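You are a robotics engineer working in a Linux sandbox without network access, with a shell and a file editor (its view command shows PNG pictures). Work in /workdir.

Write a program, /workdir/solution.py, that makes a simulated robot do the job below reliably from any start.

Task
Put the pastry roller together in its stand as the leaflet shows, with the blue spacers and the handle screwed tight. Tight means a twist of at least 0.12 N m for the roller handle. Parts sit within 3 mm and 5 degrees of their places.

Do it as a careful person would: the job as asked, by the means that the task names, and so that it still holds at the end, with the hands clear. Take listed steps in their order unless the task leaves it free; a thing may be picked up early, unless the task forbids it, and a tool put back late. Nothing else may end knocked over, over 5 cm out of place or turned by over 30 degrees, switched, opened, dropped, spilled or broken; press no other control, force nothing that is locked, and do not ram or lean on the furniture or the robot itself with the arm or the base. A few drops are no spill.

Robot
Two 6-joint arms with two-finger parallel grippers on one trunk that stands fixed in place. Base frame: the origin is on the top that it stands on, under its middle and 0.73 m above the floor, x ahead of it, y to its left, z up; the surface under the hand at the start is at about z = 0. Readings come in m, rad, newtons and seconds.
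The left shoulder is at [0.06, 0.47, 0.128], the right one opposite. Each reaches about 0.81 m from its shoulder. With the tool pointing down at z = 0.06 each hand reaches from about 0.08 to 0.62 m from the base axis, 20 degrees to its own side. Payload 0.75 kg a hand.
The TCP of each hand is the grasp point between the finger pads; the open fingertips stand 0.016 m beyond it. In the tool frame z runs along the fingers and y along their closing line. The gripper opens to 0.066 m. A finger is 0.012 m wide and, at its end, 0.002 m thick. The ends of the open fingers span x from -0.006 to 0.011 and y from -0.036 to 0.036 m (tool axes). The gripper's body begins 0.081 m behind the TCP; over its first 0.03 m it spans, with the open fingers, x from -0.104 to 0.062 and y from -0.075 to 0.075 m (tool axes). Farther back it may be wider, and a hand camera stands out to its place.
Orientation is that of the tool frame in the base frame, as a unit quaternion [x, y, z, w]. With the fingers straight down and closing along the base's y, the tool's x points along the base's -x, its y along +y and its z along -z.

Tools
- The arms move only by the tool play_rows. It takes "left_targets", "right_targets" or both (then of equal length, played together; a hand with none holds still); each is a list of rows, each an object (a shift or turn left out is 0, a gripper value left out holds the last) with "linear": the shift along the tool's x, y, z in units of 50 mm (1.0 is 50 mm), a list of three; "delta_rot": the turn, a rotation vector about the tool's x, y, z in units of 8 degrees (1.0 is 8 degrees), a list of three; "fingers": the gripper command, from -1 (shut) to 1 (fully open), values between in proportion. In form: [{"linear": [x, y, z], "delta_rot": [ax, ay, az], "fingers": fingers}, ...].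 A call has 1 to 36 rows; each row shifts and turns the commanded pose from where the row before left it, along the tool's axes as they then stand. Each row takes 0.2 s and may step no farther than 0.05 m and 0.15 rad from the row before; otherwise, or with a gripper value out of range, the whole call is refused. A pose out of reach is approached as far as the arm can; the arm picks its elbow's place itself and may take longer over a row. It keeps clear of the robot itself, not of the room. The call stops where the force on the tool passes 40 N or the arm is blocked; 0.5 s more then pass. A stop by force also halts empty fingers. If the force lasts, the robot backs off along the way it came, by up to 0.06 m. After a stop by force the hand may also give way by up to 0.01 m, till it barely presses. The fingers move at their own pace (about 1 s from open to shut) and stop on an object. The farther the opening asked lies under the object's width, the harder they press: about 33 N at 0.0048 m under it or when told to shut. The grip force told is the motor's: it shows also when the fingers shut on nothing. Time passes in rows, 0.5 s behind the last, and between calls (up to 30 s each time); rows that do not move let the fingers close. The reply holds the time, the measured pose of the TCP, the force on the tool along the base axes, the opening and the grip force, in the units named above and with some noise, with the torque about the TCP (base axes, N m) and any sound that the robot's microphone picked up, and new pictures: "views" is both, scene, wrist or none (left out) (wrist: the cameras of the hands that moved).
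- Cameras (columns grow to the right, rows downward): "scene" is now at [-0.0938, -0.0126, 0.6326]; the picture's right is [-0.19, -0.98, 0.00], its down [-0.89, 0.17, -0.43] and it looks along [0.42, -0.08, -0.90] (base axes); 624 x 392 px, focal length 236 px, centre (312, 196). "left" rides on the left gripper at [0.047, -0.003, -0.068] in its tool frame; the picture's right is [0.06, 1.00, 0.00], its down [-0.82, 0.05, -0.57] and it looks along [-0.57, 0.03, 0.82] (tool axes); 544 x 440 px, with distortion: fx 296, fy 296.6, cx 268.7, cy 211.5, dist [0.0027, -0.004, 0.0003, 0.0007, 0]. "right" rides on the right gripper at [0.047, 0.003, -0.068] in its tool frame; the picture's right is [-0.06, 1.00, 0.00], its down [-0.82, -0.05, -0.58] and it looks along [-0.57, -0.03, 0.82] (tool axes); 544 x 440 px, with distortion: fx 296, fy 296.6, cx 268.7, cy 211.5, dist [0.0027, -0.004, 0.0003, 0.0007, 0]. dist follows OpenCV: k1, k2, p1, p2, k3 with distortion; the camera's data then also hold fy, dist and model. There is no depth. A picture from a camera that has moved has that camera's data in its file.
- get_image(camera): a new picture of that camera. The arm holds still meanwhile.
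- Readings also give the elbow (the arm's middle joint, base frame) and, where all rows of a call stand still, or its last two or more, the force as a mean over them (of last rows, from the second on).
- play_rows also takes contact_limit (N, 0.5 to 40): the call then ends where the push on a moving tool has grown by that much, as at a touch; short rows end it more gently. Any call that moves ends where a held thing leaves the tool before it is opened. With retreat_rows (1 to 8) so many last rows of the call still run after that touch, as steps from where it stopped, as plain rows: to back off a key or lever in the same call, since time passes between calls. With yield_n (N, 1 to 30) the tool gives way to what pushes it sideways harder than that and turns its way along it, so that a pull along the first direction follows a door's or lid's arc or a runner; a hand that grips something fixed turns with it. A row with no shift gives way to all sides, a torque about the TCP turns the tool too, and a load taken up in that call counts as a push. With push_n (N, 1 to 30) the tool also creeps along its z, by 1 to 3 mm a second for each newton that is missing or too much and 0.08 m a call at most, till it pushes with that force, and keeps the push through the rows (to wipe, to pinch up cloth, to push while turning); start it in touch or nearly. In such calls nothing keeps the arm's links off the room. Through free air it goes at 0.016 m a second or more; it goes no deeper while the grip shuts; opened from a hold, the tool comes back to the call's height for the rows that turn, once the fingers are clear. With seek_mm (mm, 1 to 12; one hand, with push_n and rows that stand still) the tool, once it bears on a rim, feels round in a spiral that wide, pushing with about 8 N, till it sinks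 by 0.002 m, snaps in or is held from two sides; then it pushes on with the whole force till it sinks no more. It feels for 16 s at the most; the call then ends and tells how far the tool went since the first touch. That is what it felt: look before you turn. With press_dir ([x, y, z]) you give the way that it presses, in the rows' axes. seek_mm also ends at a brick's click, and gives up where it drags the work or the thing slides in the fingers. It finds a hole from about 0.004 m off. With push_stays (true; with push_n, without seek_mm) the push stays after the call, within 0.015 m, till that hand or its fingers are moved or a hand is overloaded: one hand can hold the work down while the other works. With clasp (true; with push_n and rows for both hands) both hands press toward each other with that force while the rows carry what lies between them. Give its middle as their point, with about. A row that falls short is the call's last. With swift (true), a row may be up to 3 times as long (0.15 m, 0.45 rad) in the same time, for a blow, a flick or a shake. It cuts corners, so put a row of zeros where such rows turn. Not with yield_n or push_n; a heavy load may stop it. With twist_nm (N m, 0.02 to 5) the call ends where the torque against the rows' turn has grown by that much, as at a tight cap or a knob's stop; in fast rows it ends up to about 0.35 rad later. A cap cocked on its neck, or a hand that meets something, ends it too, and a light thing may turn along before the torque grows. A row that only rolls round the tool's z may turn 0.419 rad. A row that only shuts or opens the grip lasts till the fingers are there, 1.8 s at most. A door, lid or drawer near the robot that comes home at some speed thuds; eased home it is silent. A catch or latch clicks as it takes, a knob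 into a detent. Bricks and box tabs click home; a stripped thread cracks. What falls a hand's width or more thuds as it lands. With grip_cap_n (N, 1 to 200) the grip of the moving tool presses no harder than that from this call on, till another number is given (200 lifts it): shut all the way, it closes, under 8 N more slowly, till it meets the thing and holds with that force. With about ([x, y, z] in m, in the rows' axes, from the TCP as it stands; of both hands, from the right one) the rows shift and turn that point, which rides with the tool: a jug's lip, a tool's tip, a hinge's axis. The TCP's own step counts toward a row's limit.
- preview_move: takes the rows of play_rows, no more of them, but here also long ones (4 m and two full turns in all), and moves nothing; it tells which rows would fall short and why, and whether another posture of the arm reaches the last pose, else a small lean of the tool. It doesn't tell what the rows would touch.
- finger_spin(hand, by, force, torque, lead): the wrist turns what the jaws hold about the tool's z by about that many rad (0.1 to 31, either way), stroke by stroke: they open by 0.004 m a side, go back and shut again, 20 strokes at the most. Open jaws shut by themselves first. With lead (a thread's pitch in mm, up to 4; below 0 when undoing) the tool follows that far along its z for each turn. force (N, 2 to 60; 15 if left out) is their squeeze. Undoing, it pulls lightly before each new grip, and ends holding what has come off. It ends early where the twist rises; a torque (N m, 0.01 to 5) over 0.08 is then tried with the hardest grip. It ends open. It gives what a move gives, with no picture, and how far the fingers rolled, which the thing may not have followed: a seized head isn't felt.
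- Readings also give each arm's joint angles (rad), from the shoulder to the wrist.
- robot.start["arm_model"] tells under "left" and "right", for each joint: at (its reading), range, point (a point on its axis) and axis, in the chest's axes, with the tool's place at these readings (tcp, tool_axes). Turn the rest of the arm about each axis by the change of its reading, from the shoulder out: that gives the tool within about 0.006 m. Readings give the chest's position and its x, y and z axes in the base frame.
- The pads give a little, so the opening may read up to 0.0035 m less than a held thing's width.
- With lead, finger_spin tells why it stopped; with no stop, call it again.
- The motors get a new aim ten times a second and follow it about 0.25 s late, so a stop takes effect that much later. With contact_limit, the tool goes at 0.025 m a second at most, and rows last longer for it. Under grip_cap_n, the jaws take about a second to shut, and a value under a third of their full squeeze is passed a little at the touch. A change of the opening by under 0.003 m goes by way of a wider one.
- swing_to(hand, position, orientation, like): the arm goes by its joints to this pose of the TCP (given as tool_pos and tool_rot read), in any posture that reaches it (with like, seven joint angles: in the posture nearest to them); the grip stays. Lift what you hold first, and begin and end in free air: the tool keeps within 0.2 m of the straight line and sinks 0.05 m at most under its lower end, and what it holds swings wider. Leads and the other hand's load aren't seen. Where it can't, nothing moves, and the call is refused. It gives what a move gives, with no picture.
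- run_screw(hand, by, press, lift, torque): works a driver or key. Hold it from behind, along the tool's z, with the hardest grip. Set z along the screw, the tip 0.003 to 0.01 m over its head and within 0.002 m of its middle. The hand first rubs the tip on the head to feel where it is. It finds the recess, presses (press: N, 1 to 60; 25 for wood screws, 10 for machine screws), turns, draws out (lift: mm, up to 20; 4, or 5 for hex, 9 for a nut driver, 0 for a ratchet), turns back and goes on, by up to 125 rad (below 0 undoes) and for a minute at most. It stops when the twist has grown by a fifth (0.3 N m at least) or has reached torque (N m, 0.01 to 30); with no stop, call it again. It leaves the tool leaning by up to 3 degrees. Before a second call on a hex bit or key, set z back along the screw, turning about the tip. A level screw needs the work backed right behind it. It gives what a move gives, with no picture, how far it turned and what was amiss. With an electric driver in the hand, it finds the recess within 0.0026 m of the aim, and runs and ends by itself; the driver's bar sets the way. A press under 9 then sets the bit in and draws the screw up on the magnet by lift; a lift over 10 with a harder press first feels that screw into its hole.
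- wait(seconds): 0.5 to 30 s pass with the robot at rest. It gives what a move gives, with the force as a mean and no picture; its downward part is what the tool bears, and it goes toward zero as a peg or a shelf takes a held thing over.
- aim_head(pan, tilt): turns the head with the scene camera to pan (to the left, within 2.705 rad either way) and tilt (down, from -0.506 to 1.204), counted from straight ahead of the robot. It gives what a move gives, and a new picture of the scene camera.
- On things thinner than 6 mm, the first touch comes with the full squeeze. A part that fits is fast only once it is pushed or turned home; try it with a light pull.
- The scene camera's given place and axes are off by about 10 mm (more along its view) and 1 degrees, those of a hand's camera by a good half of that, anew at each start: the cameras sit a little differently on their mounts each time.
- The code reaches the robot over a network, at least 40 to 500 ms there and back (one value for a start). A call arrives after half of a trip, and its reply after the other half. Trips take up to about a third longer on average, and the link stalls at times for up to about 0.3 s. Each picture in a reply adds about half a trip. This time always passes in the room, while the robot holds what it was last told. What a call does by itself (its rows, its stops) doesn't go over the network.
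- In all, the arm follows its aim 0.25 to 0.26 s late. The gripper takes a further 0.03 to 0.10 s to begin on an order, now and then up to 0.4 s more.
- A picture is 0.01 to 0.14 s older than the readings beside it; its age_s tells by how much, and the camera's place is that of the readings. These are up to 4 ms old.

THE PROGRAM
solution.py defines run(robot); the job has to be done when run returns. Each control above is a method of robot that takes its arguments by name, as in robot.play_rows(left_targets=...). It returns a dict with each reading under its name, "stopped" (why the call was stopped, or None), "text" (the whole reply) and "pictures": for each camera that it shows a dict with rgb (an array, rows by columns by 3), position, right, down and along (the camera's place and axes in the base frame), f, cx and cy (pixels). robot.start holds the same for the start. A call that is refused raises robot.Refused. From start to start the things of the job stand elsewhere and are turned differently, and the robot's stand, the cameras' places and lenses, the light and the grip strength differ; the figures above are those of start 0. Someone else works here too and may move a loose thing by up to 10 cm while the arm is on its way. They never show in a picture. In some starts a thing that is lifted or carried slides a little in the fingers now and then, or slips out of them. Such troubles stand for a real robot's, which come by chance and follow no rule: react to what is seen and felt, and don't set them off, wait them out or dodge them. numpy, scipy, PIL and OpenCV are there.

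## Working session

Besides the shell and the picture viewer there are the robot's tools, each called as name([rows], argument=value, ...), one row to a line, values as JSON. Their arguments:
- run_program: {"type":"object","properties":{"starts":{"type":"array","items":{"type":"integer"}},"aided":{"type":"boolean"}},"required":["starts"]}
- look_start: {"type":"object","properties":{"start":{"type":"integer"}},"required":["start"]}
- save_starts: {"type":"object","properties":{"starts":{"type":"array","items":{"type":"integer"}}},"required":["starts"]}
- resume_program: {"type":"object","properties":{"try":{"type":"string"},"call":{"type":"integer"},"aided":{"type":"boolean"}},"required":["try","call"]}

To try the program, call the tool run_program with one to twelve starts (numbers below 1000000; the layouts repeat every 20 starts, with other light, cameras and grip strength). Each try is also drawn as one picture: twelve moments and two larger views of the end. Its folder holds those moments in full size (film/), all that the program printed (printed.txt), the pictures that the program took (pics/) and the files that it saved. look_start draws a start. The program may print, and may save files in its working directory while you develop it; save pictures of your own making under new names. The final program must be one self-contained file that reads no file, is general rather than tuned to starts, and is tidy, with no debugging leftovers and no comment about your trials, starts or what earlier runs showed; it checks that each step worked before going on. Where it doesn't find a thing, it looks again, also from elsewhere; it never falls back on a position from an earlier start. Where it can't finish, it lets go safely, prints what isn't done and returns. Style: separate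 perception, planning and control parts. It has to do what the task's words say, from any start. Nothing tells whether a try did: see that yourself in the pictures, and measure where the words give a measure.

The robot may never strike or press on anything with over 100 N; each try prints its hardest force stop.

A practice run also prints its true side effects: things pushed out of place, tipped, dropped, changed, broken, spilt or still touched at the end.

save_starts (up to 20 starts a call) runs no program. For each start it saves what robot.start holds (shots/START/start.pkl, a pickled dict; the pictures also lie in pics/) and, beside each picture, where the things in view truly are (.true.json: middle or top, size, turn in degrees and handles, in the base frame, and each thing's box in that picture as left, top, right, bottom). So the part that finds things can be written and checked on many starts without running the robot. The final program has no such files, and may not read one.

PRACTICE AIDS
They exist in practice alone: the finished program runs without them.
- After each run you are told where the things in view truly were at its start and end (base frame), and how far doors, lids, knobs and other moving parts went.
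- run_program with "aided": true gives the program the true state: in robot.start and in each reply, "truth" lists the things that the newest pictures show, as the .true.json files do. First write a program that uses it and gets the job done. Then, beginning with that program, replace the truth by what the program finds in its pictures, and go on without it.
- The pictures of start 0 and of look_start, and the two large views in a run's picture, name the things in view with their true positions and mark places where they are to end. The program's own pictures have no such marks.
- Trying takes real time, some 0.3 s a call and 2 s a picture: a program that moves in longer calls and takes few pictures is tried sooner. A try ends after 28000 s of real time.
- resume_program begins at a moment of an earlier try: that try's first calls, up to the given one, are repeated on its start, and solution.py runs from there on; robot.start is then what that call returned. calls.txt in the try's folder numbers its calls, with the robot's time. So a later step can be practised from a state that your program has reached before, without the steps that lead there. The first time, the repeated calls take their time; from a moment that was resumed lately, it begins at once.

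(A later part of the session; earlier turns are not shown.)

```bash
cd /workdir; ls; ls runs; cat build.sh
```

```text
base.py
build.sh
exp1.py
lib.py
mont.py
pics
runs
shots
solution.py
src
start0
t1.py
t2.py
t3.py
v
vis0.py
002_start0
003_start6
004_start6
005_start26
#!/bin/sh
cd /workdir; cat src/[a-d]_*.py "$@" src/z_dev.py > solution.py; cp solution.py lib.py; python3 -c "import lib"
```

```bash
cd /workdir; cat src/a_geometry.py
```

```text
"""Assembles the pastry roller: axle into the stand, wheels and blue spacers in turn, handle on top.

The file has five parts: shapes and kinematics, perception, planning, control, and the job itself.
Poses are 4 x 4 matrices, lengths are in metres and angles in radians.
"""
from dataclasses import dataclass, field

import cv2
import numpy as np
from numpy.linalg import inv, norm
from scipy.spatial.transform import Rotation

MM = 0.001
DEG = np.pi / 180
X, Y, Z = 0, 1, 2


class Setback(Exception):
    """A step did not work out; the job looks at the bench afresh and tries it again."""


# ======================================================================================
# Shapes and kinematics
# ======================================================================================

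def frame(rotation=np.eye(3), position=(0, 0, 0)):
    rotation, position = np.asarray(rotation, float), np.asarray(position, float)
    pose = np.zeros(np.broadcast_shapes(rotation.shape[:-2], position.shape[:-1]) + (4, 4))
    pose[..., :3, :3], pose[..., :3, 3], pose[..., 3, 3] = rotation, position, 1
    return pose


def shift(x=0.0, y=0.0, z=0.0):
    return frame(position=np.stack(np.broadcast_arrays(x, y, z), -1))


def turn(axis, angle):
    i, j = (axis + 1) % 3, (axis + 2) % 3
    pose = np.tile(np.eye(4), np.shape(angle) + (1, 1))
    pose[..., i, i] = pose[..., j, j] = np.cos(angle)
    pose[..., j, i], pose[..., i, j] = np.sin(angle), -np.sin(angle)
    return pose


def nudge(six):
    """The pose made of a shift and a rotation vector."""
    return frame(Rotation.from_rotvec(six[..., 3:]).as_matrix(), six[..., :3])


def as_six(pose):
    spin = Rotation.from_matrix(pose[..., :3, :3]).as_rotvec()
    return np.concatenate([pose[..., :3, 3], spin], -1)


def apply(pose, points):
    return points @ pose[..., :3, :3].swapaxes(-1, -2) + pose[..., None, :3, 3]


def unit(vectors):
    return vectors / (norm(vectors, axis=-1, keepdims=True) + 1e-12)


def wrap(angle, period=2 * np.pi):
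    return (angle + period / 2) % period - period / 2


def tilt_of(pose):
    return np.arccos(np.clip(pose[..., Z, Z], -1, 1))


def yaw_of(pose):
    return np.arctan2(pose[..., Y, X], pose[..., X, X])


def spread(across, along, tilt, yaw):
    """Standard deviations of a pose, given in millimetres and degrees about its own z axis."""
    return np.array([across * MM, across * MM, along * MM, tilt * DEG, tilt * DEG, yaw * DEG])


@dataclass(frozen=True)
class Section:
    """A round or hexagonal length of a part; radius is measured to the flats."""
    radius: float
    low: float
    high: float
    colour: tuple = (0, 0, 0)  # RGB direction in which it stands out, zero where unknown
    hexagon: bool = False
    rough: float = 0.0


def section(radius, low, high, colour=(0, 0, 0), hexagon=False, rough=0.0):
    return Section(radius * MM, low * MM, high * MM, colour, hexagon, rough * MM)


@dataclass(frozen=True, eq=False)
class Shape:
    """A part with its origin in the middle of its foot and z along its axis."""
    name: str
    sections: tuple = ()
    rims: tuple = ()  # edges that lie inside the silhouette, seen from above
    lines: tuple = ()  # straight edges as (from, to, a point on the inner side, colour)
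    rests: tuple = ()  # the ways it can lie, as (tilt, height of its middle)

    @property
    def height(self):
        return max(s.high for s in self.sections)

    @property
    def hexagonal(self):
        return any(s.hexagon for s in self.sections + self.rims)


WHITE, BLACK, BLUE, RED = (0, .3, 1), (-1, -.6, 0), (-1, -.3, .6), (.4, -1, -.2)
BROWN, WOOD, SHADE = (.2, -1, -.5), (1, .2, -1), (-1, -1, -1)

WHEEL = Shape("wheel", (section(11, 0, 20, WHITE), section(27.8, 9.5, 10.5, WHITE, rough=0.4)),
              rims=(section(11, 20, 20), section(4.7, 20, 20, SHADE)),
              rests=((0, 10 * MM), (28 * DEG, 14 * MM)))
SPACER = Shape("blue spacer", (section(12, 0, 10, BLUE),), rims=(section(4.7, 10, 10),),
               rests=((0, 5 * MM), (90 * DEG, 12 * MM)))
RED_SPACER = Shape("red spacer", (section(12, 0, 20, RED),), rests=((0, 10 * MM),))
STAND = Shape("stand", (section(60, 0, 12, BLACK), section(24, 12, 50, BLACK)),
              rims=(section(14.8, 50, 50, hexagon=True),), rests=((0, 25 * MM),))
HANDLE = Shape("handle", (section(13, 0, 4), section(12, 4, 62, BROWN, True),
                          section(10.5, 62, 64, BROWN, True)),
               rests=((0, 32 * MM), (91 * DEG, 12.6 * MM)))
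AXLE = Shape("axle", (section(10.5, 0, 2, BROWN, True), section(12, 2, 60, BROWN, True),
                      section(13, 60, 64), section(4, 64, 189)),
             rims=(section(12.7, 64, 64),), rests=((0, 94.5 * MM), (94 * DEG, 10.8 * MM)))
CUP = Shape("cup", (section(22, 0, 30, SHADE),), rests=((0, 15 * MM),))

BOARD_SIZE, BOARD_TOP = np.array([0.34, 0.76]), 9 * MM
BOARD_CORNERS = np.c_[np.array([(1, 1), (-1, 1), (-1, -1), (1, -1)]) * BOARD_SIZE / 2, np.zeros(4)]
BOARD = Shape("board", lines=tuple((BOARD_CORNERS[i - 1], BOARD_CORNERS[i], np.zeros(3), WOOD)
                                   for i in range(4)))

FULL_GAP = 66 * MM
# Cross-sections of a finger in the tool frame: z, least x, greatest x, inner y, outer y.
FINGER = np.array([(16, -1.3, 8.5, -0.3, 1.3), (-20, -13.2, 20, 2.5, 15),
                   (-40, -20, 32, 3, 22), (-58, -23, 32, 3, 22)]) * MM


def finger_corners(gap, side, levels=FINGER):
    return np.array([[(x, side * (gap / 2 + y), z) for x in (x0, x1) for y in (y0, y1)]
                     for z, x0, x1, y0, y1 in levels])


def finger_shape(gap):
    """The edges of both fingertips that the hand's camera sees against the background."""
    lines = []
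    for side in (1, -1):
        tip, root = finger_corners(gap, side)[:2]
        inside = (tip.mean(0) + root.mean(0)) / 2
        lines += [(a, b, inside, SHADE)
                  for a, b in ((tip[0], root[0]), (tip[0], tip[2]), (tip[3], root[3]))]
    return Shape("fingers", lines=tuple(lines))


@dataclass(eq=False)
class Thing:
    shape: Shape
    pose: np.ndarray

    @property
    def middle(self):
        return (self.pose @ shift(z=self.shape.height / 2))[:3, 3]

    @property
    def upright(self):
        return tilt_of(self.pose) < 10 * DEG

    @property
    def lying(self):
        return tilt_of(self.pose) > 55 * DEG


class Linkage:
    """One arm: the pose that its joints read as, and the pose that hand and camera truly have."""

    # Spread of the errors: base pose, joint zeros, sag of shoulder and elbow, camera mount.
    ERROR_SPREAD = np.r_[spread(5, 3, .4, .4), np.full(6, .03), .02, .02, spread(5, 5, .6, .6)]

    def __init__(self, model, chest, mount):
        points = np.array(model["point"]) + chest
        upper = points[3] - points[1]
        outward = np.cross(model["axis"][1], (0, 0, 1))
        self.shoulder = points[1]
        self.upper, self.fore = norm(upper), norm(points[5] - points[3])
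        self.palm = norm(np.add(model["tcp"], chest) - points[5])
        self.crook = np.arctan2(upper @ outward, upper[Z]) - model["at"][1]
        self.signs = np.where([1, 0, 0, 1, 0, 1], np.sign(model["axis"][0][Z]), 1)
        self.limits = np.delete(np.array(model["range"]), 2, 0)
        self.mount = mount  # the camera in the tool frame, as read
        self.jaws = inv(mount)  # the tool frame in the camera, as seen
        self.errors = np.zeros(len(self.ERROR_SPREAD))

    def elbow(self, q):
        return (shift(*self.shoulder) @ turn(Z, q[..., 0]) @ turn(Y, q[..., 1] + self.crook)
                @ shift(z=self.upper) @ turn(Y, q[..., 2] - self.crook))

    def read_pose(self, q):
        return (self.elbow(q) @ shift(z=self.fore) @ turn(Z, q[..., 3]) @ turn(Y, q[..., 4])
                @ shift(z=self.palm) @ turn(Z, q[..., 5]))

    def read_joints(self, pose):
        """The elbow-up posture that reads as this pose."""
        wrist = pose[..., :3, 3] - self.palm * pose[..., :3, Z] - self.shoulder
        far = norm(wrist, axis=-1)
        cosine = (far ** 2 - self.upper ** 2 - self.fore ** 2) / (2 * self.upper * self.fore)
        bend = np.arccos(np.clip(cosine, -1, 1))
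        lift = np.arctan2(self.fore * np.sin(bend), self.upper + self.fore * np.cos(bend))
        q = np.zeros(np.shape(far) + (6,))
        q[..., 0] = np.arctan2(wrist[..., Y], wrist[..., X])
        q[..., 1] = np.arccos(wrist[..., Z] / far) - lift - self.crook
        q[..., 2] = bend + self.crook
        rest = inv(self.elbow(q)) @ pose
        q[..., 3] = np.arctan2(rest[..., Y, Z], rest[..., X, Z])
        q[..., 4] = tilt_of(rest)
        q[..., 5] = np.arctan2(rest[..., Z, Y], -rest[..., Z, X])
        return q

    def levers(self, q):
        """How far the wrist hangs out from the shoulder and from the elbow."""
        fore = self.fore * np.sin(q[..., 1] + q[..., 2])
        return np.stack([fore + self.upper * np.sin(q[..., 1] + self.crook), fore], -1)

    def camera(self, q, errors=None):
        errors = self.errors if errors is None else errors
        true = q + errors[6:12]
        true[..., 1:3] += errors[12:14] * self.levers(q)
        foot = shift(*self.shoulder[:2])
        base = foot @ nudge(errors[:6]) @ inv(foot)
        return base @ self.read_pose(true) @ self.mount @ nudge(errors[14:])

    def hand(self, q):
        return self.camera(q) @ self.jaws

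    def joints(self, hand):
        """The posture in which the hand truly has this pose."""
        q = self.read_joints(hand)
        for _ in range(4):
            q = self.read_joints(hand @ inv(self.hand(q)) @ self.read_pose(q))
        return q

    def freedom(self, q):
        """Angle left before a joint limit, a stretched elbow or a straight wrist."""
        low = np.maximum(self.limits[:, 0] + .05, (-1.9, -1.0, .5, -2.0, .35, -np.pi))
        high = np.minimum(self.limits[:, 1] - .05, (1.9, np.pi, 2.85, 2.0, np.pi, np.pi))
        folded = (self.levers(q)[..., 0] - 0.12) * 5
        return np.minimum(np.minimum(q - low, high - q).min(-1), folded)
```

```bash
cd /workdir; cat src/b_perception.py
```

```text
# ======================================================================================
# Perception
# ======================================================================================

HEX_NORMALS = turn(Z, np.arange(6) * 60 * DEG)[:, :3, X]
UP = np.array([0.0, 0.0, 1.0])


class View:
    """A picture, its lens, and the best known pose of its camera."""

    def __init__(self, picture):
        self.rgb = picture["rgb"]
        self.image = cv2.GaussianBlur(self.rgb.astype(np.float32), (0, 0), 0.7)
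        self.focal = np.array([picture["f"], picture.get("fy", picture["f"])])
        self.centre = np.array([picture["cx"], picture["cy"]])
        self.lens = np.array(picture.get("dist", np.zeros(5)))
        axes = np.array([picture["right"], picture["down"], picture["along"]]).T
        self.pose = frame(Rotation.from_matrix(axes).as_matrix(), picture["position"])
        self.clear = np.ones(self.rgb.shape[:2], np.uint8)
        self.linkage = self.q = self.gap = None

    def ride(self, linkage, q, gap):
        """Places a hand camera's picture by its arm, and masks the fingers in it."""
        self.linkage, self.q, self.gap, self.pose = linkage, q, gap, linkage.camera(q)
        self.clear[:] = 1
        for side in (1, -1):
            pixels = self.project(apply(linkage.jaws, finger_corners(gap, side)))
            for pair in zip(pixels, pixels[1:]):
                hull = cv2.convexHull(np.concatenate(pair).round().astype(np.int32))
                cv2.fillConvexPoly(self.clear, hull, 0)
        self.clear = cv2.erode(self.clear, np.ones((7, 7)))
        return self

    def project(self, points):
        flat = np.clip(points[..., :2] / np.maximum(points[..., 2:], MM), -2, 2)
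        x, y = flat[..., 0], flat[..., 1]
        square = x * x + y * y
        k1, k2, p1, p2, k3 = self.lens
        gain = 1 + square * (k1 + square * (k2 + square * k3))
        bent = np.stack([x * gain + 2 * p1 * x * y + p2 * (square + 2 * x * x),
                         y * gain + 2 * p2 * x * y + p1 * (square + 2 * y * y)], -1)
        return bent * self.focal + self.centre

    def pixels(self, world_points):
        return self.project(apply(inv(self.pose), world_points))

    def shows(self, pixels):
        column, row = np.moveaxis(pixels.round().astype(int), -1, 0)
        rows, columns = self.clear.shape
        inside = (column >= 3) & (column < columns - 3) & (row >= 3) & (row < rows - 3)
        inside[inside] = self.clear[row[inside], column[inside]] > 0
        return inside

    def colours(self, pixels):
        return cv2.remap(self.image, pixels.astype(np.float32), None, cv2.INTER_LINEAR,
                         borderMode=cv2.BORDER_REPLICATE)

    def slopes(self, colour):
        """Image gradients in one colour direction, with strong edges levelled to unit length."""
        channel = self.image @ unit(np.float32(colour))
        slope = np.dstack([cv2.Sobel(channel, -1, 1, 0), cv2.Sobel(channel, -1, 0, 1)]) / 8
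        slope *= (self.clear / (norm(slope, axis=2) + 3))[..., None]
        return cv2.GaussianBlur(slope, (0, 0), 1.0)


def first_hit(part, eye, rays, grow):
    """Where each ray enters a section, in lengths of the ray; infinite where it misses."""
    radius = part.radius + grow
    slabs = [(UP, part.low - grow, part.high + grow)]
    near, far = np.zeros(len(rays)), np.full(len(rays), np.inf)
    if part.hexagon:
        slabs += [(normal, -radius, radius) for normal in HEX_NORMALS[:3]]
    else:
        a, b = (rays[:, :2] ** 2).sum(1) + 1e-15, rays[:, :2] @ eye[:2]
        root = np.sqrt(np.maximum(b * b - a * (eye[:2] @ eye[:2] - radius ** 2), 0))
        near, far = np.maximum((-b - root) / a, 0), (-b + root) / a
    for normal, low, high in slabs:
        ends = (np.array([[low], [high]]) - eye @ normal) / (rays @ normal + 1e-15)
        near, far = np.maximum(near, ends.min(0)), np.minimum(far, ends.max(0))
    return np.where(near < far, near, np.inf)


def rim_points(part, z, step):
    count = int(np.clip(2 * np.pi * part.radius / step, 18, 92)) | 1
    if part.hexagon:
        normals = np.repeat(HEX_NORMALS, count // 6, 0)
        along = np.tile((np.arange(count // 6) + 0.5) / (count // 6) - 0.5, 6)[:, None]
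    else:
        normals, along = turn(Z, np.arange(count) * 2 * np.pi / count)[:, :3, X], 0
    tangents = np.cross(UP, normals)
    return part.radius * (normals + along * tangents) + z * UP, tangents


def flank_points(part, eye, step):
    away, bearing = max(norm(eye[:2]), 1e-6), np.arctan2(eye[Y], eye[X])
    seen = (part.high - part.low) * away / norm(eye - UP * (part.low + part.high) / 2)
    count = int(min(40, seen / step)) if away > 1.16 * part.radius else 0
    heights = np.linspace(part.low, part.high, 2 * count + 1)[1::2]
    if part.hexagon:
        angles, radius = (np.arange(6) + 0.5) * 60 * DEG, part.radius / np.cos(30 * DEG)
    else:
        angles = bearing + np.array([1, -1]) * np.arccos(min(part.radius / away, 1))
        radius = part.radius
    points = radius * turn(Z, angles)[:, None, :3, X] + heights[:, None] * UP
    return points.reshape(-1, 3), UP


def edge_points(shape, eye, step):
    """Rows of point, tangent, inner point, colour and roughness on the edges seen from eye."""
    rows = []

    def add(points, tangents, inner, colour, rough=0.0, depth=np.inf):
        for part in shape.sections:
            keep = first_hit(part, eye, points - eye, -0.02 * MM) >= depth
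            points, tangents = points[keep], np.broadcast_to(tangents, points.shape)[keep]
        rest = (tangents, inner, unit(np.array(colour, float)), [rough])
        rows.append(np.hstack([points] + [np.broadcast_to(r, (len(points), np.shape(r)[-1]))
                                          for r in rest]))

    for start, end, inner, colour in shape.lines:
        count = int(np.clip(norm(end - start) / step / 2, 4, 60))
        add(np.linspace(start, end, count + 2)[1:-1], unit(end - start), inner, colour)
    for part in shape.sections:
        for edge in (rim_points(part, part.low, step), rim_points(part, part.high, step),
                     flank_points(part, eye, step)):
            add(*edge, UP * (part.low + part.high) / 2, part.colour, part.rough)
    for rim in shape.rims:
        if eye[Z] > rim.high:
            add(*rim_points(rim, rim.high, step), UP * rim.high, rim.colour, rim.rough, 0.995)
    return np.vstack(rows)


class Outline:
    """The edges that a thing should show in a view, as pixels with outward normals."""

    def __init__(self, view, thing, others=(), whole=False):
        self.view, self.pose = view, inv(view.pose) @ thing.pose
        eye = inv(self.pose)[:3, 3]
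        rows = edge_points(thing.shape, eye, 3 * norm(eye) / view.focal[0])
        ahead = apply(self.pose, rows[:, :3])
        keep = (ahead[:, Z] > 0.01) & (whole | view.shows(view.project(ahead)))
        for other in others:
            if other is not thing and other.shape.sections:
                camera = inv(other.pose) @ view.pose
                rays = ahead @ camera[:3, :3].T
                for part in other.shape.sections:
                    keep &= first_hit(part, camera[:3, 3], rays, 1.0 * MM) > 1
        self.share = keep.mean() if len(keep) else 0.0
        self.points, tangents, inner, self.colour, rough = np.hsplit(rows[keep], [3, 6, 9, 12])
        self.pixels = self.image_of(self.points)
        along = unit(self.image_of(self.points + 1e-5 * tangents) - self.pixels)
        inward = self.image_of(self.points + 0.01 * (inner - self.points)) - self.pixels
        self.normals = along[:, ::-1] * (1, -1)
        self.normals *= -np.sign((inward * self.normals).sum(1))[:, None]
        self.noise = np.hypot(0.45, rough[:, 0] * view.focal[0] / ahead[keep, Z])

    def image_of(self, points):
        return self.view.project(apply(self.pose, points))

    def response(self, shifts):
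        """Summed agreement of the picture's edges with the outline, for each pixel shift."""
        total = np.zeros(len(shifts))
        for colour in np.unique(self.colour, axis=0):
            group = (self.colour == colour).all(1)
            places = (shifts[:, None] + self.pixels[group]).astype(np.float32)
            slopes = self.view.slopes(colour if colour.any() else WHITE)
            inward = -(cv2.remap(slopes, places, None, cv2.INTER_LINEAR) * self.normals[group]).sum(2)
            total += (inward if colour.any() else np.abs(inward) - 0.1).sum(1)
        return total

    def best_shift(self, reach):
        steps = np.arange(-reach, reach + 1, 1.5)
        shifts = np.stack(np.meshgrid(steps, steps), -1).reshape(-1, 2)
        score = self.response(shifts) / max(len(self.points), 12)
        return shifts[score.argmax()], score.max()

    def gaps(self, reach, moved=(0, 0)):
        """Pixels from each point to the nearby edge along its normal; NaN where there is none."""
        if not len(self.points):
            return np.zeros(0)
        steps = np.arange(-reach - 1, reach + 1.1, 0.5)
        start = self.pixels + moved
        profile = self.view.colours(start[:, None] + self.normals[:, None] * steps[:, None])
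        change, steps = profile[:, :-2] - profile[:, 2:], steps[2:-2]
        strength = np.where(self.colour.any(1)[:, None], (change * self.colour[:, None]).sum(2),
                            norm(change, axis=2))
        before, here, after = strength[:, :-2], strength[:, 1:-1], strength[:, 2:]
        peaks = here * (here >= before) * (here > after) * (here > 3)
        best = np.arange(len(here)), (peaks * np.exp(-0.5 * (steps / (reach + 0.5)) ** 2)).argmax(1)
        bend = np.minimum(before[best] - 2 * here[best] + after[best], -1e-6)
        gap = steps[best[1]] + 0.25 * (before[best] - after[best]) / bend + self.normals @ moved
        return np.where((peaks[best] > 0) & self.view.shows(start), gap, np.nan)

    def jacobian(self):
        """Pixels that each point moves along its normal as the thing shifts and turns."""
        moved = self.image_of(apply(nudge(1e-6 * np.eye(6)), self.points))
        return ((moved - self.pixels) * self.normals).sum(2).T / 1e-6

    def matched(self):
        return np.abs(self.gaps(4)) < 0.5 + 2 * self.noise


def edge_equations(jacobian, gaps, noise, step, tolerance):
    """Robust normal equations of one outline; blur may swell or shift it by a part of a pixel."""
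    left = gaps - jacobian[:, :6] @ step
    weight = 1 / (noise ** 2 + tolerance ** 2) / (1 + (left / np.hypot(1.5 * noise, tolerance)) ** 2) ** 1.5
    matrix, vector = jacobian.T @ (weight[:, None] * jacobian), jacobian.T @ (weight * gaps)
    blur = matrix[:6, 6:] @ inv(matrix[6:, 6:] + np.diag(1 / np.array([0.3, 0.12, 0.12]) ** 2))
    return matrix[:6, :6] - blur @ matrix[6:, :6], vector[:6] - blur @ vector[6:]


def adjust(sightings, place, deviations, reaches, others=(), search=0):
    """Finds the parameters with which the outlines of all (view, thing) sightings fit best.

    place(x) sets the poses of views and things; x is zero beforehand, give or take deviations.
    With search, each outline first looks that many pixels around for its match.
    """
    def relative(x):
        place(x * deviations)
        return inv(np.array([v.pose for v, _ in sightings])) @ np.array([t.pose for _, t in sightings])

    x, free = np.zeros(len(deviations)), np.nonzero(deviations)[0]
    for reach in reaches:
        moved = [relative(x + 1e-3 * np.eye(len(x))[i]) for i in free]
        back = inv(relative(x))
        links = np.stack([as_six(back @ pose) / 1e-3 for pose in moved], -1)
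        edges = []
        for (view, thing), link in zip(sightings, links):
            outline = Outline(view, thing, others, whole=search > 0)
            offset, score = outline.best_shift(search) if search else (np.zeros(2), 1)
            gaps = outline.gaps(reach, offset)
            seen = np.isfinite(gaps)
            if score > 0.3 and seen.sum() > 5:
                jacobian = np.c_[outline.jacobian(), np.ones(len(gaps)), outline.normals]
                edges.append((link, jacobian[seen], gaps[seen], outline.noise[seen]))
        step = np.zeros(len(free))
        for tolerance in np.geomspace(max(search, reach / 2), reach / 6, 10 if search else 3):
            matrix, vector = np.eye(len(free)), -x[free]
            for link, *edge in edges:
                block, pull = edge_equations(*edge, link @ step, tolerance)
                matrix, vector = matrix + link.T @ block @ link, vector + link.T @ pull
            step = np.linalg.solve(matrix, vector)
        x[free] += step
        search = 0
    place(x * deviations)


def placer(deviations):
    """The place function and the deviations for adjusting each key's pose by its own six."""
    starts = np.array([item.pose for item in deviations])

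    def place(x):
        for item, pose in zip(deviations, starts @ nudge(x.reshape(-1, 6))):
            item.pose = pose
    return place, np.concatenate(list(deviations.values()))


def support(views, thing, others=()):
    """The share of a thing's visible outline that lies on edges of the pictures."""
    matched = np.concatenate([Outline(view, thing, others).matched() for view in views])
    return matched.sum() / max(len(matched), 20)


def find_jaws(views):
    """Sees where the open fingers stand in front of a hand's camera."""
    linkage = views[0].linkage
    fingers = Thing(finger_shape(np.mean([view.gap for view in views])), linkage.jaws)
    for view in views:
        view.pose, view.clear[:] = np.eye(4), 1
    adjust([(view, fingers) for view in views], *placer({fingers: spread(5, 5, .4, .4)}),
           (14, 8, 4, 2, 2), search=45)
    linkage.jaws = fingers.pose
    found = support(views, fingers)
    for view in views:
        view.ride(linkage, view.q, view.gap)
    return found


def calibrate(views, landmarks, searches):
    """Fits the arms' errors, the fixed cameras and the landmarks' places to all the views."""
    linkages = list(dict.fromkeys(view.linkage for view in views if view.linkage))
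    count = len(Linkage.ERROR_SPREAD)
    for search in searches:
        loose = {view: spread(12, 20, 1.2, 1.2) for view in views if not view.linkage}
        for thing in landmarks:
            loose[thing] = spread(10, 0, 0, 5 * (thing.shape.hexagonal or thing.shape is BOARD))
        place_loose, deviations = placer(loose)
        starts = [linkage.errors for linkage in linkages]

        def place(x):
            place_loose(x[count * len(linkages):])
            for i, linkage in enumerate(linkages):
                linkage.errors = starts[i] + x[i * count:(i + 1) * count]
                riders = [view for view in views if view.linkage is linkage]
                for view, pose in zip(riders, linkage.camera(np.array([v.q for v in riders]))):
                    view.pose = pose

        sightings = [(view, thing) for view in views for thing in landmarks
                     if (not search if thing.shape is BOARD else Outline(view, thing).share > 0.3)]
        adjust(sightings, place, np.r_[np.tile(Linkage.ERROR_SPREAD, len(linkages)), deviations],
               (4,) if search else (6, 3, 2), () if search else landmarks, search)
    return np.median([support([view], thing, landmarks) for view, thing in sightings])


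class Chart:
    """A view redrawn as a map of the bench, in colours relative to the board's wood."""
    STEP, LEVEL = 2 * MM, 19 * MM

    def __init__(self, view, board=None):
        self.view = view
        self.xy = np.moveaxis(np.mgrid[-0.06:0.66:self.STEP, -0.66:0.66:self.STEP], 0, -1)
        points = np.dstack([self.xy, np.full(self.xy.shape[:2], self.LEVEL)])
        pixels = view.pixels(points)
        self.seen = view.shows(pixels)
        logs = np.log(view.colours(pixels) + 4)
        local = apply(inv(board.pose if board else shift(0.3)), points)[..., :2]
        inner = self.seen & (np.abs(local) < BOARD_SIZE * (0.48 if board else 0.33)).all(-1)
        logs -= np.median(logs[inner if inner.any() else self.seen], 0)
        self.light = logs[..., 1]
        self.red, self.blue = logs[..., 0] - self.light, logs[..., 2] - self.light
        self.bench = self.seen & (local[..., X] < BOARD_SIZE[X] / 2 + 0.03)
        self.bench &= np.abs(local[..., Y]) < BOARD_SIZE[Y] / 2 + 0.15

    def disc(self, width):
        size = int(width / self.STEP) | 1
        return cv2.getStructuringElement(cv2.MORPH_ELLIPSE, (size, size))

    def patches(self, mask, width):
        mask = cv2.morphologyEx(mask.astype(np.uint8), cv2.MORPH_OPEN, self.disc(width))
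        count, labels = cv2.connectedComponents(mask)
        return [self.xy[labels == i] for i in range(1, count)]

    def at_height(self, xy, z):
        eye = self.view.pose[:3, 3]
        return np.r_[eye[:2] + (xy - eye[:2]) * (eye[Z] - z) / (eye[Z] - self.LEVEL), z]

    def board(self):
        wood = self.seen & (np.abs(self.red) < 0.09) & (np.abs(self.blue) < 0.13) & (self.light > -0.7)
        patch = max(self.patches(wood, 0.03), key=len, default=np.zeros((1, 2)))
        centre, size, angle = cv2.minAreaRect(patch.astype(np.float32))
        if np.abs(np.sort(size) - BOARD_SIZE).max() > 0.09:
            return None
        yaw = wrap(angle * DEG + (size[0] > size[1]) * np.pi / 2, np.pi)
        return Thing(BOARD, shift(*self.at_height(np.array(centre), BOARD_TOP)) @ turn(Z, yaw))

    def spots(self, shape):
        """The middles of the patches whose colour and size suit a shape."""
        grey = (np.abs(self.blue - 0.3) < 0.15) & (np.abs(self.red + 0.16) < 0.12)
        if shape is WHEEL:
            raised = cv2.morphologyEx(self.light, cv2.MORPH_TOPHAT, self.disc(0.08))
            mask, width, area = grey & (raised > 0.14) & (self.light > 0), 20, (900, 5000)
        elif shape is STAND:
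            mask, width, area = (self.blue > 0.12) & (self.light < -0.6), 50, (6000, 18000)
        elif shape is SPACER:
            mask, width, area = self.blue - self.red > 0.85, 6, (120, 1400)
        elif shape is RED_SPACER:
            mask, width, area = self.red > 0.55, 10, (200, 1800)
        else:
            mask, width, area = (self.red > 0.12) & (self.red < 0.55) & (self.blue < -0.05), 10, (150, 5000)
        return [patch.mean(0) for patch in self.patches(mask & self.bench, width * MM)
                if area[0] < len(patch) * (self.STEP / MM) ** 2 < area[1]]
```

```bash
cd /workdir; cat src/c_planning.py src/d_control.py src/z_dev.py exp1.py
```

```text
# ======================================================================================
# Planning
# ======================================================================================

def box_points(xs, ys, zs, step=14):
    axes = [np.linspace(a, b, int(np.ceil((b - a) / step)) + 1) for a, b in (xs, ys, zs)]
    grid = np.stack(np.meshgrid(*axes), -1).reshape(-1, 3)
    return grid[((grid == grid.min(0)) | (grid == grid.max(0))).any(1)] * MM


# The hand without its fingers: slide, camera, wrist, and the housing opposite the camera.
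HAND_BODY = np.vstack([
    box_points((-28, 28), (-75, 75), (-110, -68)),
    box_points((35, 62), (-12, 12), (-84, -64), 8),
    box_points((-35, 35), (-35, 35), (-230, -125), 24),
    np.array([(x, y, z) for y in range(-39, 40, 13) for x, z in (
        (-40, -104), (-53, -98), (-66, -92), (-80, -86), (-93, -93), (-105, -101), (-111, -113),
        (-112, -126), (-90, -137), (-65, -145))]) * MM])
PINCH = np.array([1.0, 0.0, 16.0]) * MM  # where a held part's axis leaves the fingertips


def lean(heading, tilt):
    """The hand with PINCH at the origin, tilted to point along the heading, the camera on top.

    A negative tilt points it the other way, with the camera underneath.
    """
    return turn(Z, heading + np.pi) @ turn(Y, np.pi + tilt) @ shift(*-PINCH)


def distance_to(thing, points):
    local = apply(inv(thing.pose), points)
    radial, z = norm(local[..., :2], axis=-1), local[..., Z]
    nearest = np.inf
    for part in thing.shape.sections:
        out = radial - part.radius * (1.155 if part.hexagon else 1)
        over = np.maximum(part.low - z, z - part.high)
        outside = np.hypot(np.maximum(out, 0), np.maximum(over, 0))
        nearest = np.minimum(nearest, outside + np.minimum(np.maximum(out, over), 0))
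    return nearest


def surface_points(shape):
    return np.vstack([rim_points(part, z, 1)[0][::2] for part in shape.sections
                      for z in np.linspace(part.low, part.high, 2 + int((part.high - part.low) / 0.02))])


@dataclass
class Bench:
    """What is known to stand on the table, and how much room it leaves an arm."""
    board: Thing
    robot_parts: list
    things: list = field(default_factory=list)

    def of(self, shape):
        return [thing for thing in self.things if thing.shape is shape]

    def floor(self, points, border=0.0):
        local = apply(inv(self.board.pose), points)[..., :2]
        return BOARD_TOP * (np.abs(local) < BOARD_SIZE / 2 + border).all(-1)

    def room(self, points, skip=()):
        """Distance from each point to the things, the robot and the leaflet behind the board."""
        beyond = apply(inv(self.board.pose), points)[..., X] - BOARD_SIZE[X] / 2
        nearest = np.maximum(0.33 * points[..., Z] - 0.94 * beyond, points[..., Z] - 0.28)
        low, high = points.reshape(-1, 3).min(0) - 0.16, points.reshape(-1, 3).max(0) + 0.16
        for thing in self.things + self.robot_parts:
            if thing not in skip and ((low < thing.middle) & (thing.middle < high))[:2].all():
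                nearest = np.minimum(nearest, distance_to(thing, points))
        return nearest

    def clearance(self, linkage, q, gap, load=None, touching=()):
        """Spare room in each posture; fingers and load may meet the floor and what is touching."""
        hands = linkage.hand(q)
        levels = np.array([np.interp(np.linspace(-16, 58, 11) * MM, -FINGER[:, 0], column)
                           for column in FINGER.T]).T
        tips = np.vstack([finger_corners(gap, side, levels).reshape(-1, 3) for side in (1, -1)])
        if load:
            tips = np.vstack([tips, apply(load.pose, surface_points(load.shape))])
        forearm = apply(linkage.elbow(q), np.linspace(0, linkage.fore, 9)[:, None] * UP)
        spare = np.full(len(q), 0.05)
        for points, margin, over_floor, skip in ((apply(hands, tips), 2 * MM, -3 * MM, touching),
                                                 (apply(hands, HAND_BODY), 7 * MM, 7 * MM, ()),
                                                 (forearm, 45 * MM, 45 * MM, ())):
            height = points[..., Z] - self.floor(points) - over_floor
            spare = np.minimum(spare, np.minimum(self.room(points, skip) - margin, height).min(-1))
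        return spare


def joint_line(start, end, step=0.05):
    return np.linspace(start, end, int(np.abs(end - start).max() / step) + 2)


def straight_line(linkage, start, end, step=5 * MM):
    """Postures that take the hand from one pose to another along a straight line."""
    six = as_six(inv(start) @ end)
    count = int(max(norm(six[:3]) / step, norm(six[3:]) / 0.05)) + 2
    return linkage.joints(start @ nudge(np.linspace(0, 1, count)[:, None] * six))


def plan_route(bench, linkage, start, goal, gap, load=None, margin=12 * MM):
    """The lowest way from posture to posture that keeps clear: up, across and down again."""
    first, last = linkage.hand(start), linkage.hand(goal)
    ends = bench.clearance(linkage, np.array([start, goal]), gap, load)

    def lift(pose, z, spare):
        leg = straight_line(linkage, pose, shift(z=max(z - pose[Z, 3], 0)) @ pose, 10 * MM)
        good = linkage.freedom(leg) > min(0, linkage.freedom(leg[0])) - 0.01
        good &= bench.clearance(linkage, leg, gap, load) > min(margin, spare) - 2 * MM
        return leg[:max(1, np.cumprod(good).sum())]

    for drawn_in in (0, 0.3, 0.6):
        for z in np.arange(min(first[Z, 3], last[Z, 3]), 0.48, 0.04):
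            up, down = lift(first, z, ends[0]), lift(last, z, ends[1])
            via = (up[-1] + down[-1]) / 2 + drawn_in * np.array([0, -1, 0.8, 0, 0.2, 0])
            across = np.vstack([joint_line(up[-1], via), joint_line(via, down[-1])])
            places = linkage.hand(across)[:, None, :3, 3]
            gone = norm(places - np.array([first, last])[:, :3, 3], axis=-1)
            needed = np.minimum((ends - 2 * MM + 0.2 * gone).min(1), margin)
            if (bench.clearance(linkage, across, gap, load) > needed).all():
                return np.vstack([up, across, down[::-1]])
    raise Setback("there is no clear way for the arm")


def park_posture(linkage):
    x, y = linkage.shoulder[:2]
    return linkage.joints(shift(x + 0.24, y + 0.03 * np.sign(y), 0.25) @ lean(np.pi, 0))


def tour_postures(bench, linkage, count=8):
    """Postures, as unlike each other as may be, from which a hand's camera sees the board."""
    random, tries = np.random.default_rng(0), 500
    side = np.sign(linkage.shoulder[Y])
    hands = lean(random.uniform(-np.pi, np.pi, tries), random.uniform(-15, 35, tries) * DEG)
    looks = (hands @ linkage.mount)[:, :3, Z]
    targets = apply(bench.board.pose, random.uniform((-.06, -.03, 0), (.03, .2, 0), (tries, 3)) * (1, side, 1))
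    hands[:, :3, 3] = targets + looks * (random.uniform(0.24, 0.28, tries) / looks[:, Z])[:, None]
    q = linkage.joints(hands)
    q = q[(linkage.freedom(q) > 0.1) & (bench.clearance(linkage, q, FULL_GAP) > 0.03)]
    chosen = [q[:, 5].argmin(), q[:, 5].argmax()]
    while len(chosen) < count:
        apart = norm((q[:, None] - q[chosen]) * (1, 1.5, 1, 1.5, 1.5, 0.5), axis=-1)
        chosen.append(apart.min(1).argmax())
    return sorted(q[chosen], key=lambda posture: posture[5])


# ======================================================================================
# Control
# ======================================================================================

class Arm:
    """Drives one soft arm in joint space, aiming each joint past its sag and its friction."""

    def __init__(self, robot, name):
        self.robot, self.name, self.reply = robot, name, robot.start
        camera = View(robot.start["pictures"][name]).pose
        self.linkage = Linkage(robot.start["arm_model"][name], robot.start["chest position"],
                               inv(self.read_pose) @ camera)
        self.aim = self.q - self.lag(self.q, np.zeros(6))
        self.aim_known = False
        self.trim = np.zeros((2, 6))  # learnt extra lag of each joint, going down and going up
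        self.load = None  # the held thing, posed in the hand's frame

    def reading(self, name):
        return np.array(self.reply[f"{self.name}_{name}"])

    @property
    def read_pose(self):
        return frame(Rotation.from_quat(self.reading("tool_rot")).as_matrix(), self.reading("tool_pos"))

    @property
    def q(self):
        return self.linkage.read_joints(self.read_pose)

    @property
    def hand(self):
        return self.linkage.hand(self.q)

    @property
    def gap(self):
        return float(self.reading("finger_gap"))

    def lag(self, q, way):
        """How far beyond its aim each joint comes to rest after moving this way."""
        reach = self.linkage.levers(q)[0]
        sag = np.array([0, 2 + 38 * reach, 7, 0, 0, 0])
        friction = np.array([2, 4 + 27 * reach, 11, 4, 6, 4])
        return (sag - friction * way) / 1000

    def play(self, aims, gap=None, **options):
        """Sends one row for each aimed posture. Returns why the robot stopped, if it did."""
        rows, last = [], self.linkage.read_pose(self.aim)
        for aim in aims:
            six = as_six(inv(last) @ self.linkage.read_pose(aim))
            count = int(max(norm(six[:3]) / 0.045, norm(six[3:]) / 0.145)) + 1
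            for pose in self.linkage.read_pose(np.linspace(self.aim, aim, count + 1)[1:]):
                six, last = as_six(inv(last) @ pose), pose
                rows.append({"linear": (six[:3] / 0.05).tolist(), "delta_rot": (six[3:] / (8 * DEG)).tolist()})
            self.aim = aim
        if gap is not None:
            rows[0]["fingers"] = float(np.clip(2 * gap / FULL_GAP - 1, -1, 1))
        views = options.pop("views", "none")
        while rows:
            batch, rows = rows[:36], rows[36:]
            self.reply = self.robot.play_rows(**{f"{self.name}_targets": batch}, **options,
                                              views="none" if rows else views)
            if self.reply["stopped"]:
                self.aim, self.aim_known = self.q - self.lag(self.q, np.zeros(6)), False
                return self.reply["stopped"]
        return None

    def swing(self, q):
        """Goes to a nearby posture by an absolute order, after which the aim is known exactly."""
        aim = q - self.lag(q, np.zeros(6))
        pose = self.linkage.read_pose(aim)
        self.reply = self.robot.swing_to(
            hand=self.name, position=pose[:3, 3].tolist(),
            orientation=Rotation.from_matrix(pose[:3, :3]).as_quat().tolist(),
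            like=np.insert(aim * self.linkage.signs, 2, 0).tolist())
        self.aim, self.aim_known = aim, True

    def aims_for(self, path):
        """The aims that make the joints pass through these postures; unmoved joints keep theirs."""
        aims, aim, anchor, way = [], self.aim, path[0], np.zeros(6)
        for q in path[1:]:
            moving = (np.abs(q - anchor) > 0.0015) | ((q - anchor) * way > 0)
            way, anchor = np.where(moving, np.sign(q - anchor), way), np.where(moving, q, anchor)
            aim = np.where(moving, q - self.lag(q, way) - np.where(way > 0, *self.trim[::-1]), aim)
            aims.append(aim)
        return aims, way

    def paced(self, path, pace):
        """The path resampled to one posture a row, at most pace apart, easing in and out."""
        poses = self.linkage.read_pose(path)
        six = as_six(inv(poses[:-1]) @ poses[1:])
        rows = np.r_[0, np.cumsum(np.maximum(norm(six[:, :3], axis=1) / pace,
                                             norm(six[:, 3:], axis=1) / 0.12) + 1e-9)]
        steps = np.r_[0, 0.5, np.ones(max(int(rows[-1]), 1)), 0.5, 0.2]
        moments = np.cumsum(steps) * rows[-1] / steps.sum()
        return np.stack([np.interp(moments, rows, joint) for joint in path.T], 1)

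    def follow(self, path, pace=0.03, free=True, **options):
        """Moves through the postures; in free air it learns from where the joints end up."""
        path = self.paced(path, pace) if pace else path
        aims, way = self.aims_for(path)
        stopped = self.play(aims + aims[-1:], **options)
        if free and not stopped:
            slid = np.nonzero((path[-1] - path[-4:][0]) * way > 0.012)[0]
            miss = np.clip(self.q - path[-1], -0.015, 0.015)
            self.trim[(way[slid] > 0).astype(int), slid] += 0.7 * miss[slid]
        return stopped

    def slide(self, goal, pace=0.015, **options):
        """Moves the hand to a pose along a straight line."""
        return self.follow(straight_line(self.linkage, self.hand, goal), pace, **options)

    def stiff_wrist(self, goal, point):
        """The posture that brings a point of the hand to its goal by the three big joints alone."""
        q, wanted = self.q, apply(goal, point[None])[0]
        for _ in range(3):
            places = apply(self.linkage.hand(q + 1e-5 * np.eye(4, 6, -1)), point[None])[:, 0]
            q[:3] += np.linalg.solve((places[1:] - places[0]).T / 1e-5, wanted - places[0])
        return q

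    def settle(self, goal, point=PINCH, across=0.5 * MM, height=1.5 * MM, tries=8):
        """Brings a point of the hand close to its goal. Stuck joints get a short run-up."""
        for attempt in range(tries + 1):
            miss = (apply(self.hand, point[None]) - apply(goal, point[None]))[0]
            q, target = self.q, self.linkage.joints(goal)
            askew = np.abs(target - q)[3:].max() > 0.008 + 0.001 * attempt
            if attempt == tries or (not askew and norm(miss[:2]) < across and abs(miss[Z]) < height):
                return miss
            if askew:
                redo = np.abs(target - q) > (0.002, 0.002, 0.002, 0.005, 0.005, 0.005)
            else:
                target = self.stiff_wrist(goal, point)
                redo = np.abs(target - q) > np.r_[1.2 * across, np.full(2, min(2 * across, height)), 1, 1, 1]
                redo[np.abs(target - q).argmax()] = True
            target = np.where(redo, target, q)
            run_up = redo * np.array([0.014, 0.014, 0.014, 0.02, 0.02, 0.02])
            self.follow(np.vstack([q, target - np.outer([1, 1, 0.6, 0.25, 0], run_up)]), pace=None)

    def grip(self, gap):
        self.play([self.aim], gap=gap)

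    def look(self):
        self.play([self.aim], views="wrist")
        view = View(self.reply["pictures"][self.name])
        tool = frame((view.pose @ inv(self.linkage.mount))[:3, :3], self.reading("tool_pos"))
        return view.ride(self.linkage, self.linkage.read_joints(tool), self.gap)




# ---- dev only
import pickle as _pk, time as _tm, traceback as _tb, os as _os
np.set_printoptions(precision=2, suppress=True, linewidth=200)
def _pack(r):
    r=dict(r)
    if 'pictures' in r: r['pictures']={c:dict(p,rgb=cv2.imencode('.png',p['rgb'])[1]) for c,p in r['pictures'].items()}
    return r
def _unpack(r):
    r=dict(r)
    if 'pictures' in r: r['pictures']={c:dict(p,rgb=cv2.imdecode(p['rgb'],1)) for c,p in r['pictures'].items()}
    return r
class Rec:
    def __init__(s,robot): s.r=robot;s.start=robot.start;s.Refused=robot.Refused;s.log=[('start',{},_pack(robot.start))]
    def __getattr__(s,n):
        def f(**kw):
            try: r=getattr(s.r,n)(**kw)
            except s.Refused as e:
                s.log.append((n,kw,{'refused':str(e)}));raise
            s.log.append((n,kw,_pack(r)))
            if r.get('stopped'): dbg('STOPPED',r['stopped'])
            for l in r.get('text','').split('\n'):
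                if 'sound' in l or 'heard' in l: dbg('SOUND',l)
            return r
        return f
_REC=[None];_LINES=[]
def dbg(*a):
    l=f'[{len(_REC[0].log)-1 if _REC[0] else 0}] '+' '.join(f'{x:.2f}' if isinstance(x,(float,np.floating)) else str(x) for x in a)
    _LINES.append(l)
    if _os.environ.get('DEVPRINT'): print(l)
_run=run
def run(robot):
    rec=_REC[0]=Rec(robot);t=_tm.time();c=_tm.process_time()
    try: _run(rec)
    except Exception: print(_tb.format_exc()[-900:]);_LINES.append(_tb.format_exc())
    finally:
        print('real %.0f s, cpu %.0f s'%(_tm.time()-t,_tm.process_time()-c))
        _pk.dump(rec.log,open('log.pkl','wb'));open('dbg.txt','w').write('\n'.join(_LINES)+'\n')
def run(robot):
    print(_os.getcwd(),_os.path.exists('/workdir/base.py'))
    arms=[Arm(robot,n) for n in('left','right')]
    parts=[Thing(Shape('mast',(section(45,0,40),section(30,40,700))),shift())]+[Thing(Shape('base',(section(100,0,30),section(65,30,160))),shift(*a.linkage.shoulder[:2])) for a in arms]
    for a in arms:
        a.slide(shift(z=max(0,0.26-a.hand[Z,3]))@a.hand,free=False)
        a.follow(joint_line(a.q,park_posture(a.linkage)),free=False,gap=FULL_GAP)
        a.swing(park_posture(a.linkage));dbg((a.q-park_posture(a.linkage))*1000)
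    scene=View(robot.aim_head(pan=0,tilt=1.0)['pictures']['scene'])
    board=Chart(scene).board();ch=Chart(scene,board)
    bench=Bench(board,parts)
    for sh in(STAND,WHEEL,SPACER,RED_SPACER,AXLE):
        for xy in ch.spots(sh):
            p=ch.at_height(xy,0.019 if sh is not AXLE else .04);bench.things.append(Thing(sh,shift(p[0],p[1],BOARD_TOP)));dbg(sh.name,p*1000)
    views=[]
    for a in arms:
        vs=[]
        for q in tour_postures(bench,a.linkage):
            a.follow(plan_route(bench,a.linkage,a.q,q,FULL_GAP,margin=.025));dbg('tour',q,(a.q-q)*1000);vs.append(a.look())
        dbg('jaws',find_jaws(vs));views+=vs
        if a.name=='right':
            S=bench.of(STAND)[0].pose[:3,3]
            g=shift(S[0],S[1]-.1,.25)@lean(0,29*DEG)
            a.follow(plan_route(bench,a.linkage,a.q,a.linkage.joints(g),FULL_GAP,margin=.025))
            for gap in(.066,.05,.036,.024,.012): a.grip(gap);a.look()
            for hd in(0,30,130,150,20):
                g=shift(S[0],S[1],.235)@lean(hd*DEG,29*DEG)
                a.follow(plan_route(bench,a.linkage,a.q,a.linkage.joints(shift(-.04*np.cos(hd*DEG),-.04*np.sin(hd*DEG),.01)@g),FULL_GAP))
                ms=lambda g:(apply(a.hand,PINCH[None])-apply(g,PINCH[None]))[0]*1000
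                a.slide(g);dbg('slide',ms(g),(a.q-a.linkage.joints(g))*1000)
                dbg('settle',a.settle(g,across=.4*MM)*1000,(a.q-a.linkage.joints(g))*1000)
                for d in(4,8):
                    g2=shift(z=-d*MM)@g;a.follow(np.array([a.q,a.stiff_wrist(g2,PINCH)]),pace=2*MM,free=False);dbg('down',ms(g2))
                for d in(20,40,80):
                    g2=shift(z=-d*MM)@g;a.slide(g2,pace=6*MM,free=False);dbg('down',ms(g2),(a.q-a.linkage.joints(g2))*1000)
                dbg(a.trim*1000)
        a.follow(plan_route(bench,a.linkage,a.q,park_posture(a.linkage),FULL_GAP,margin=.025))
```

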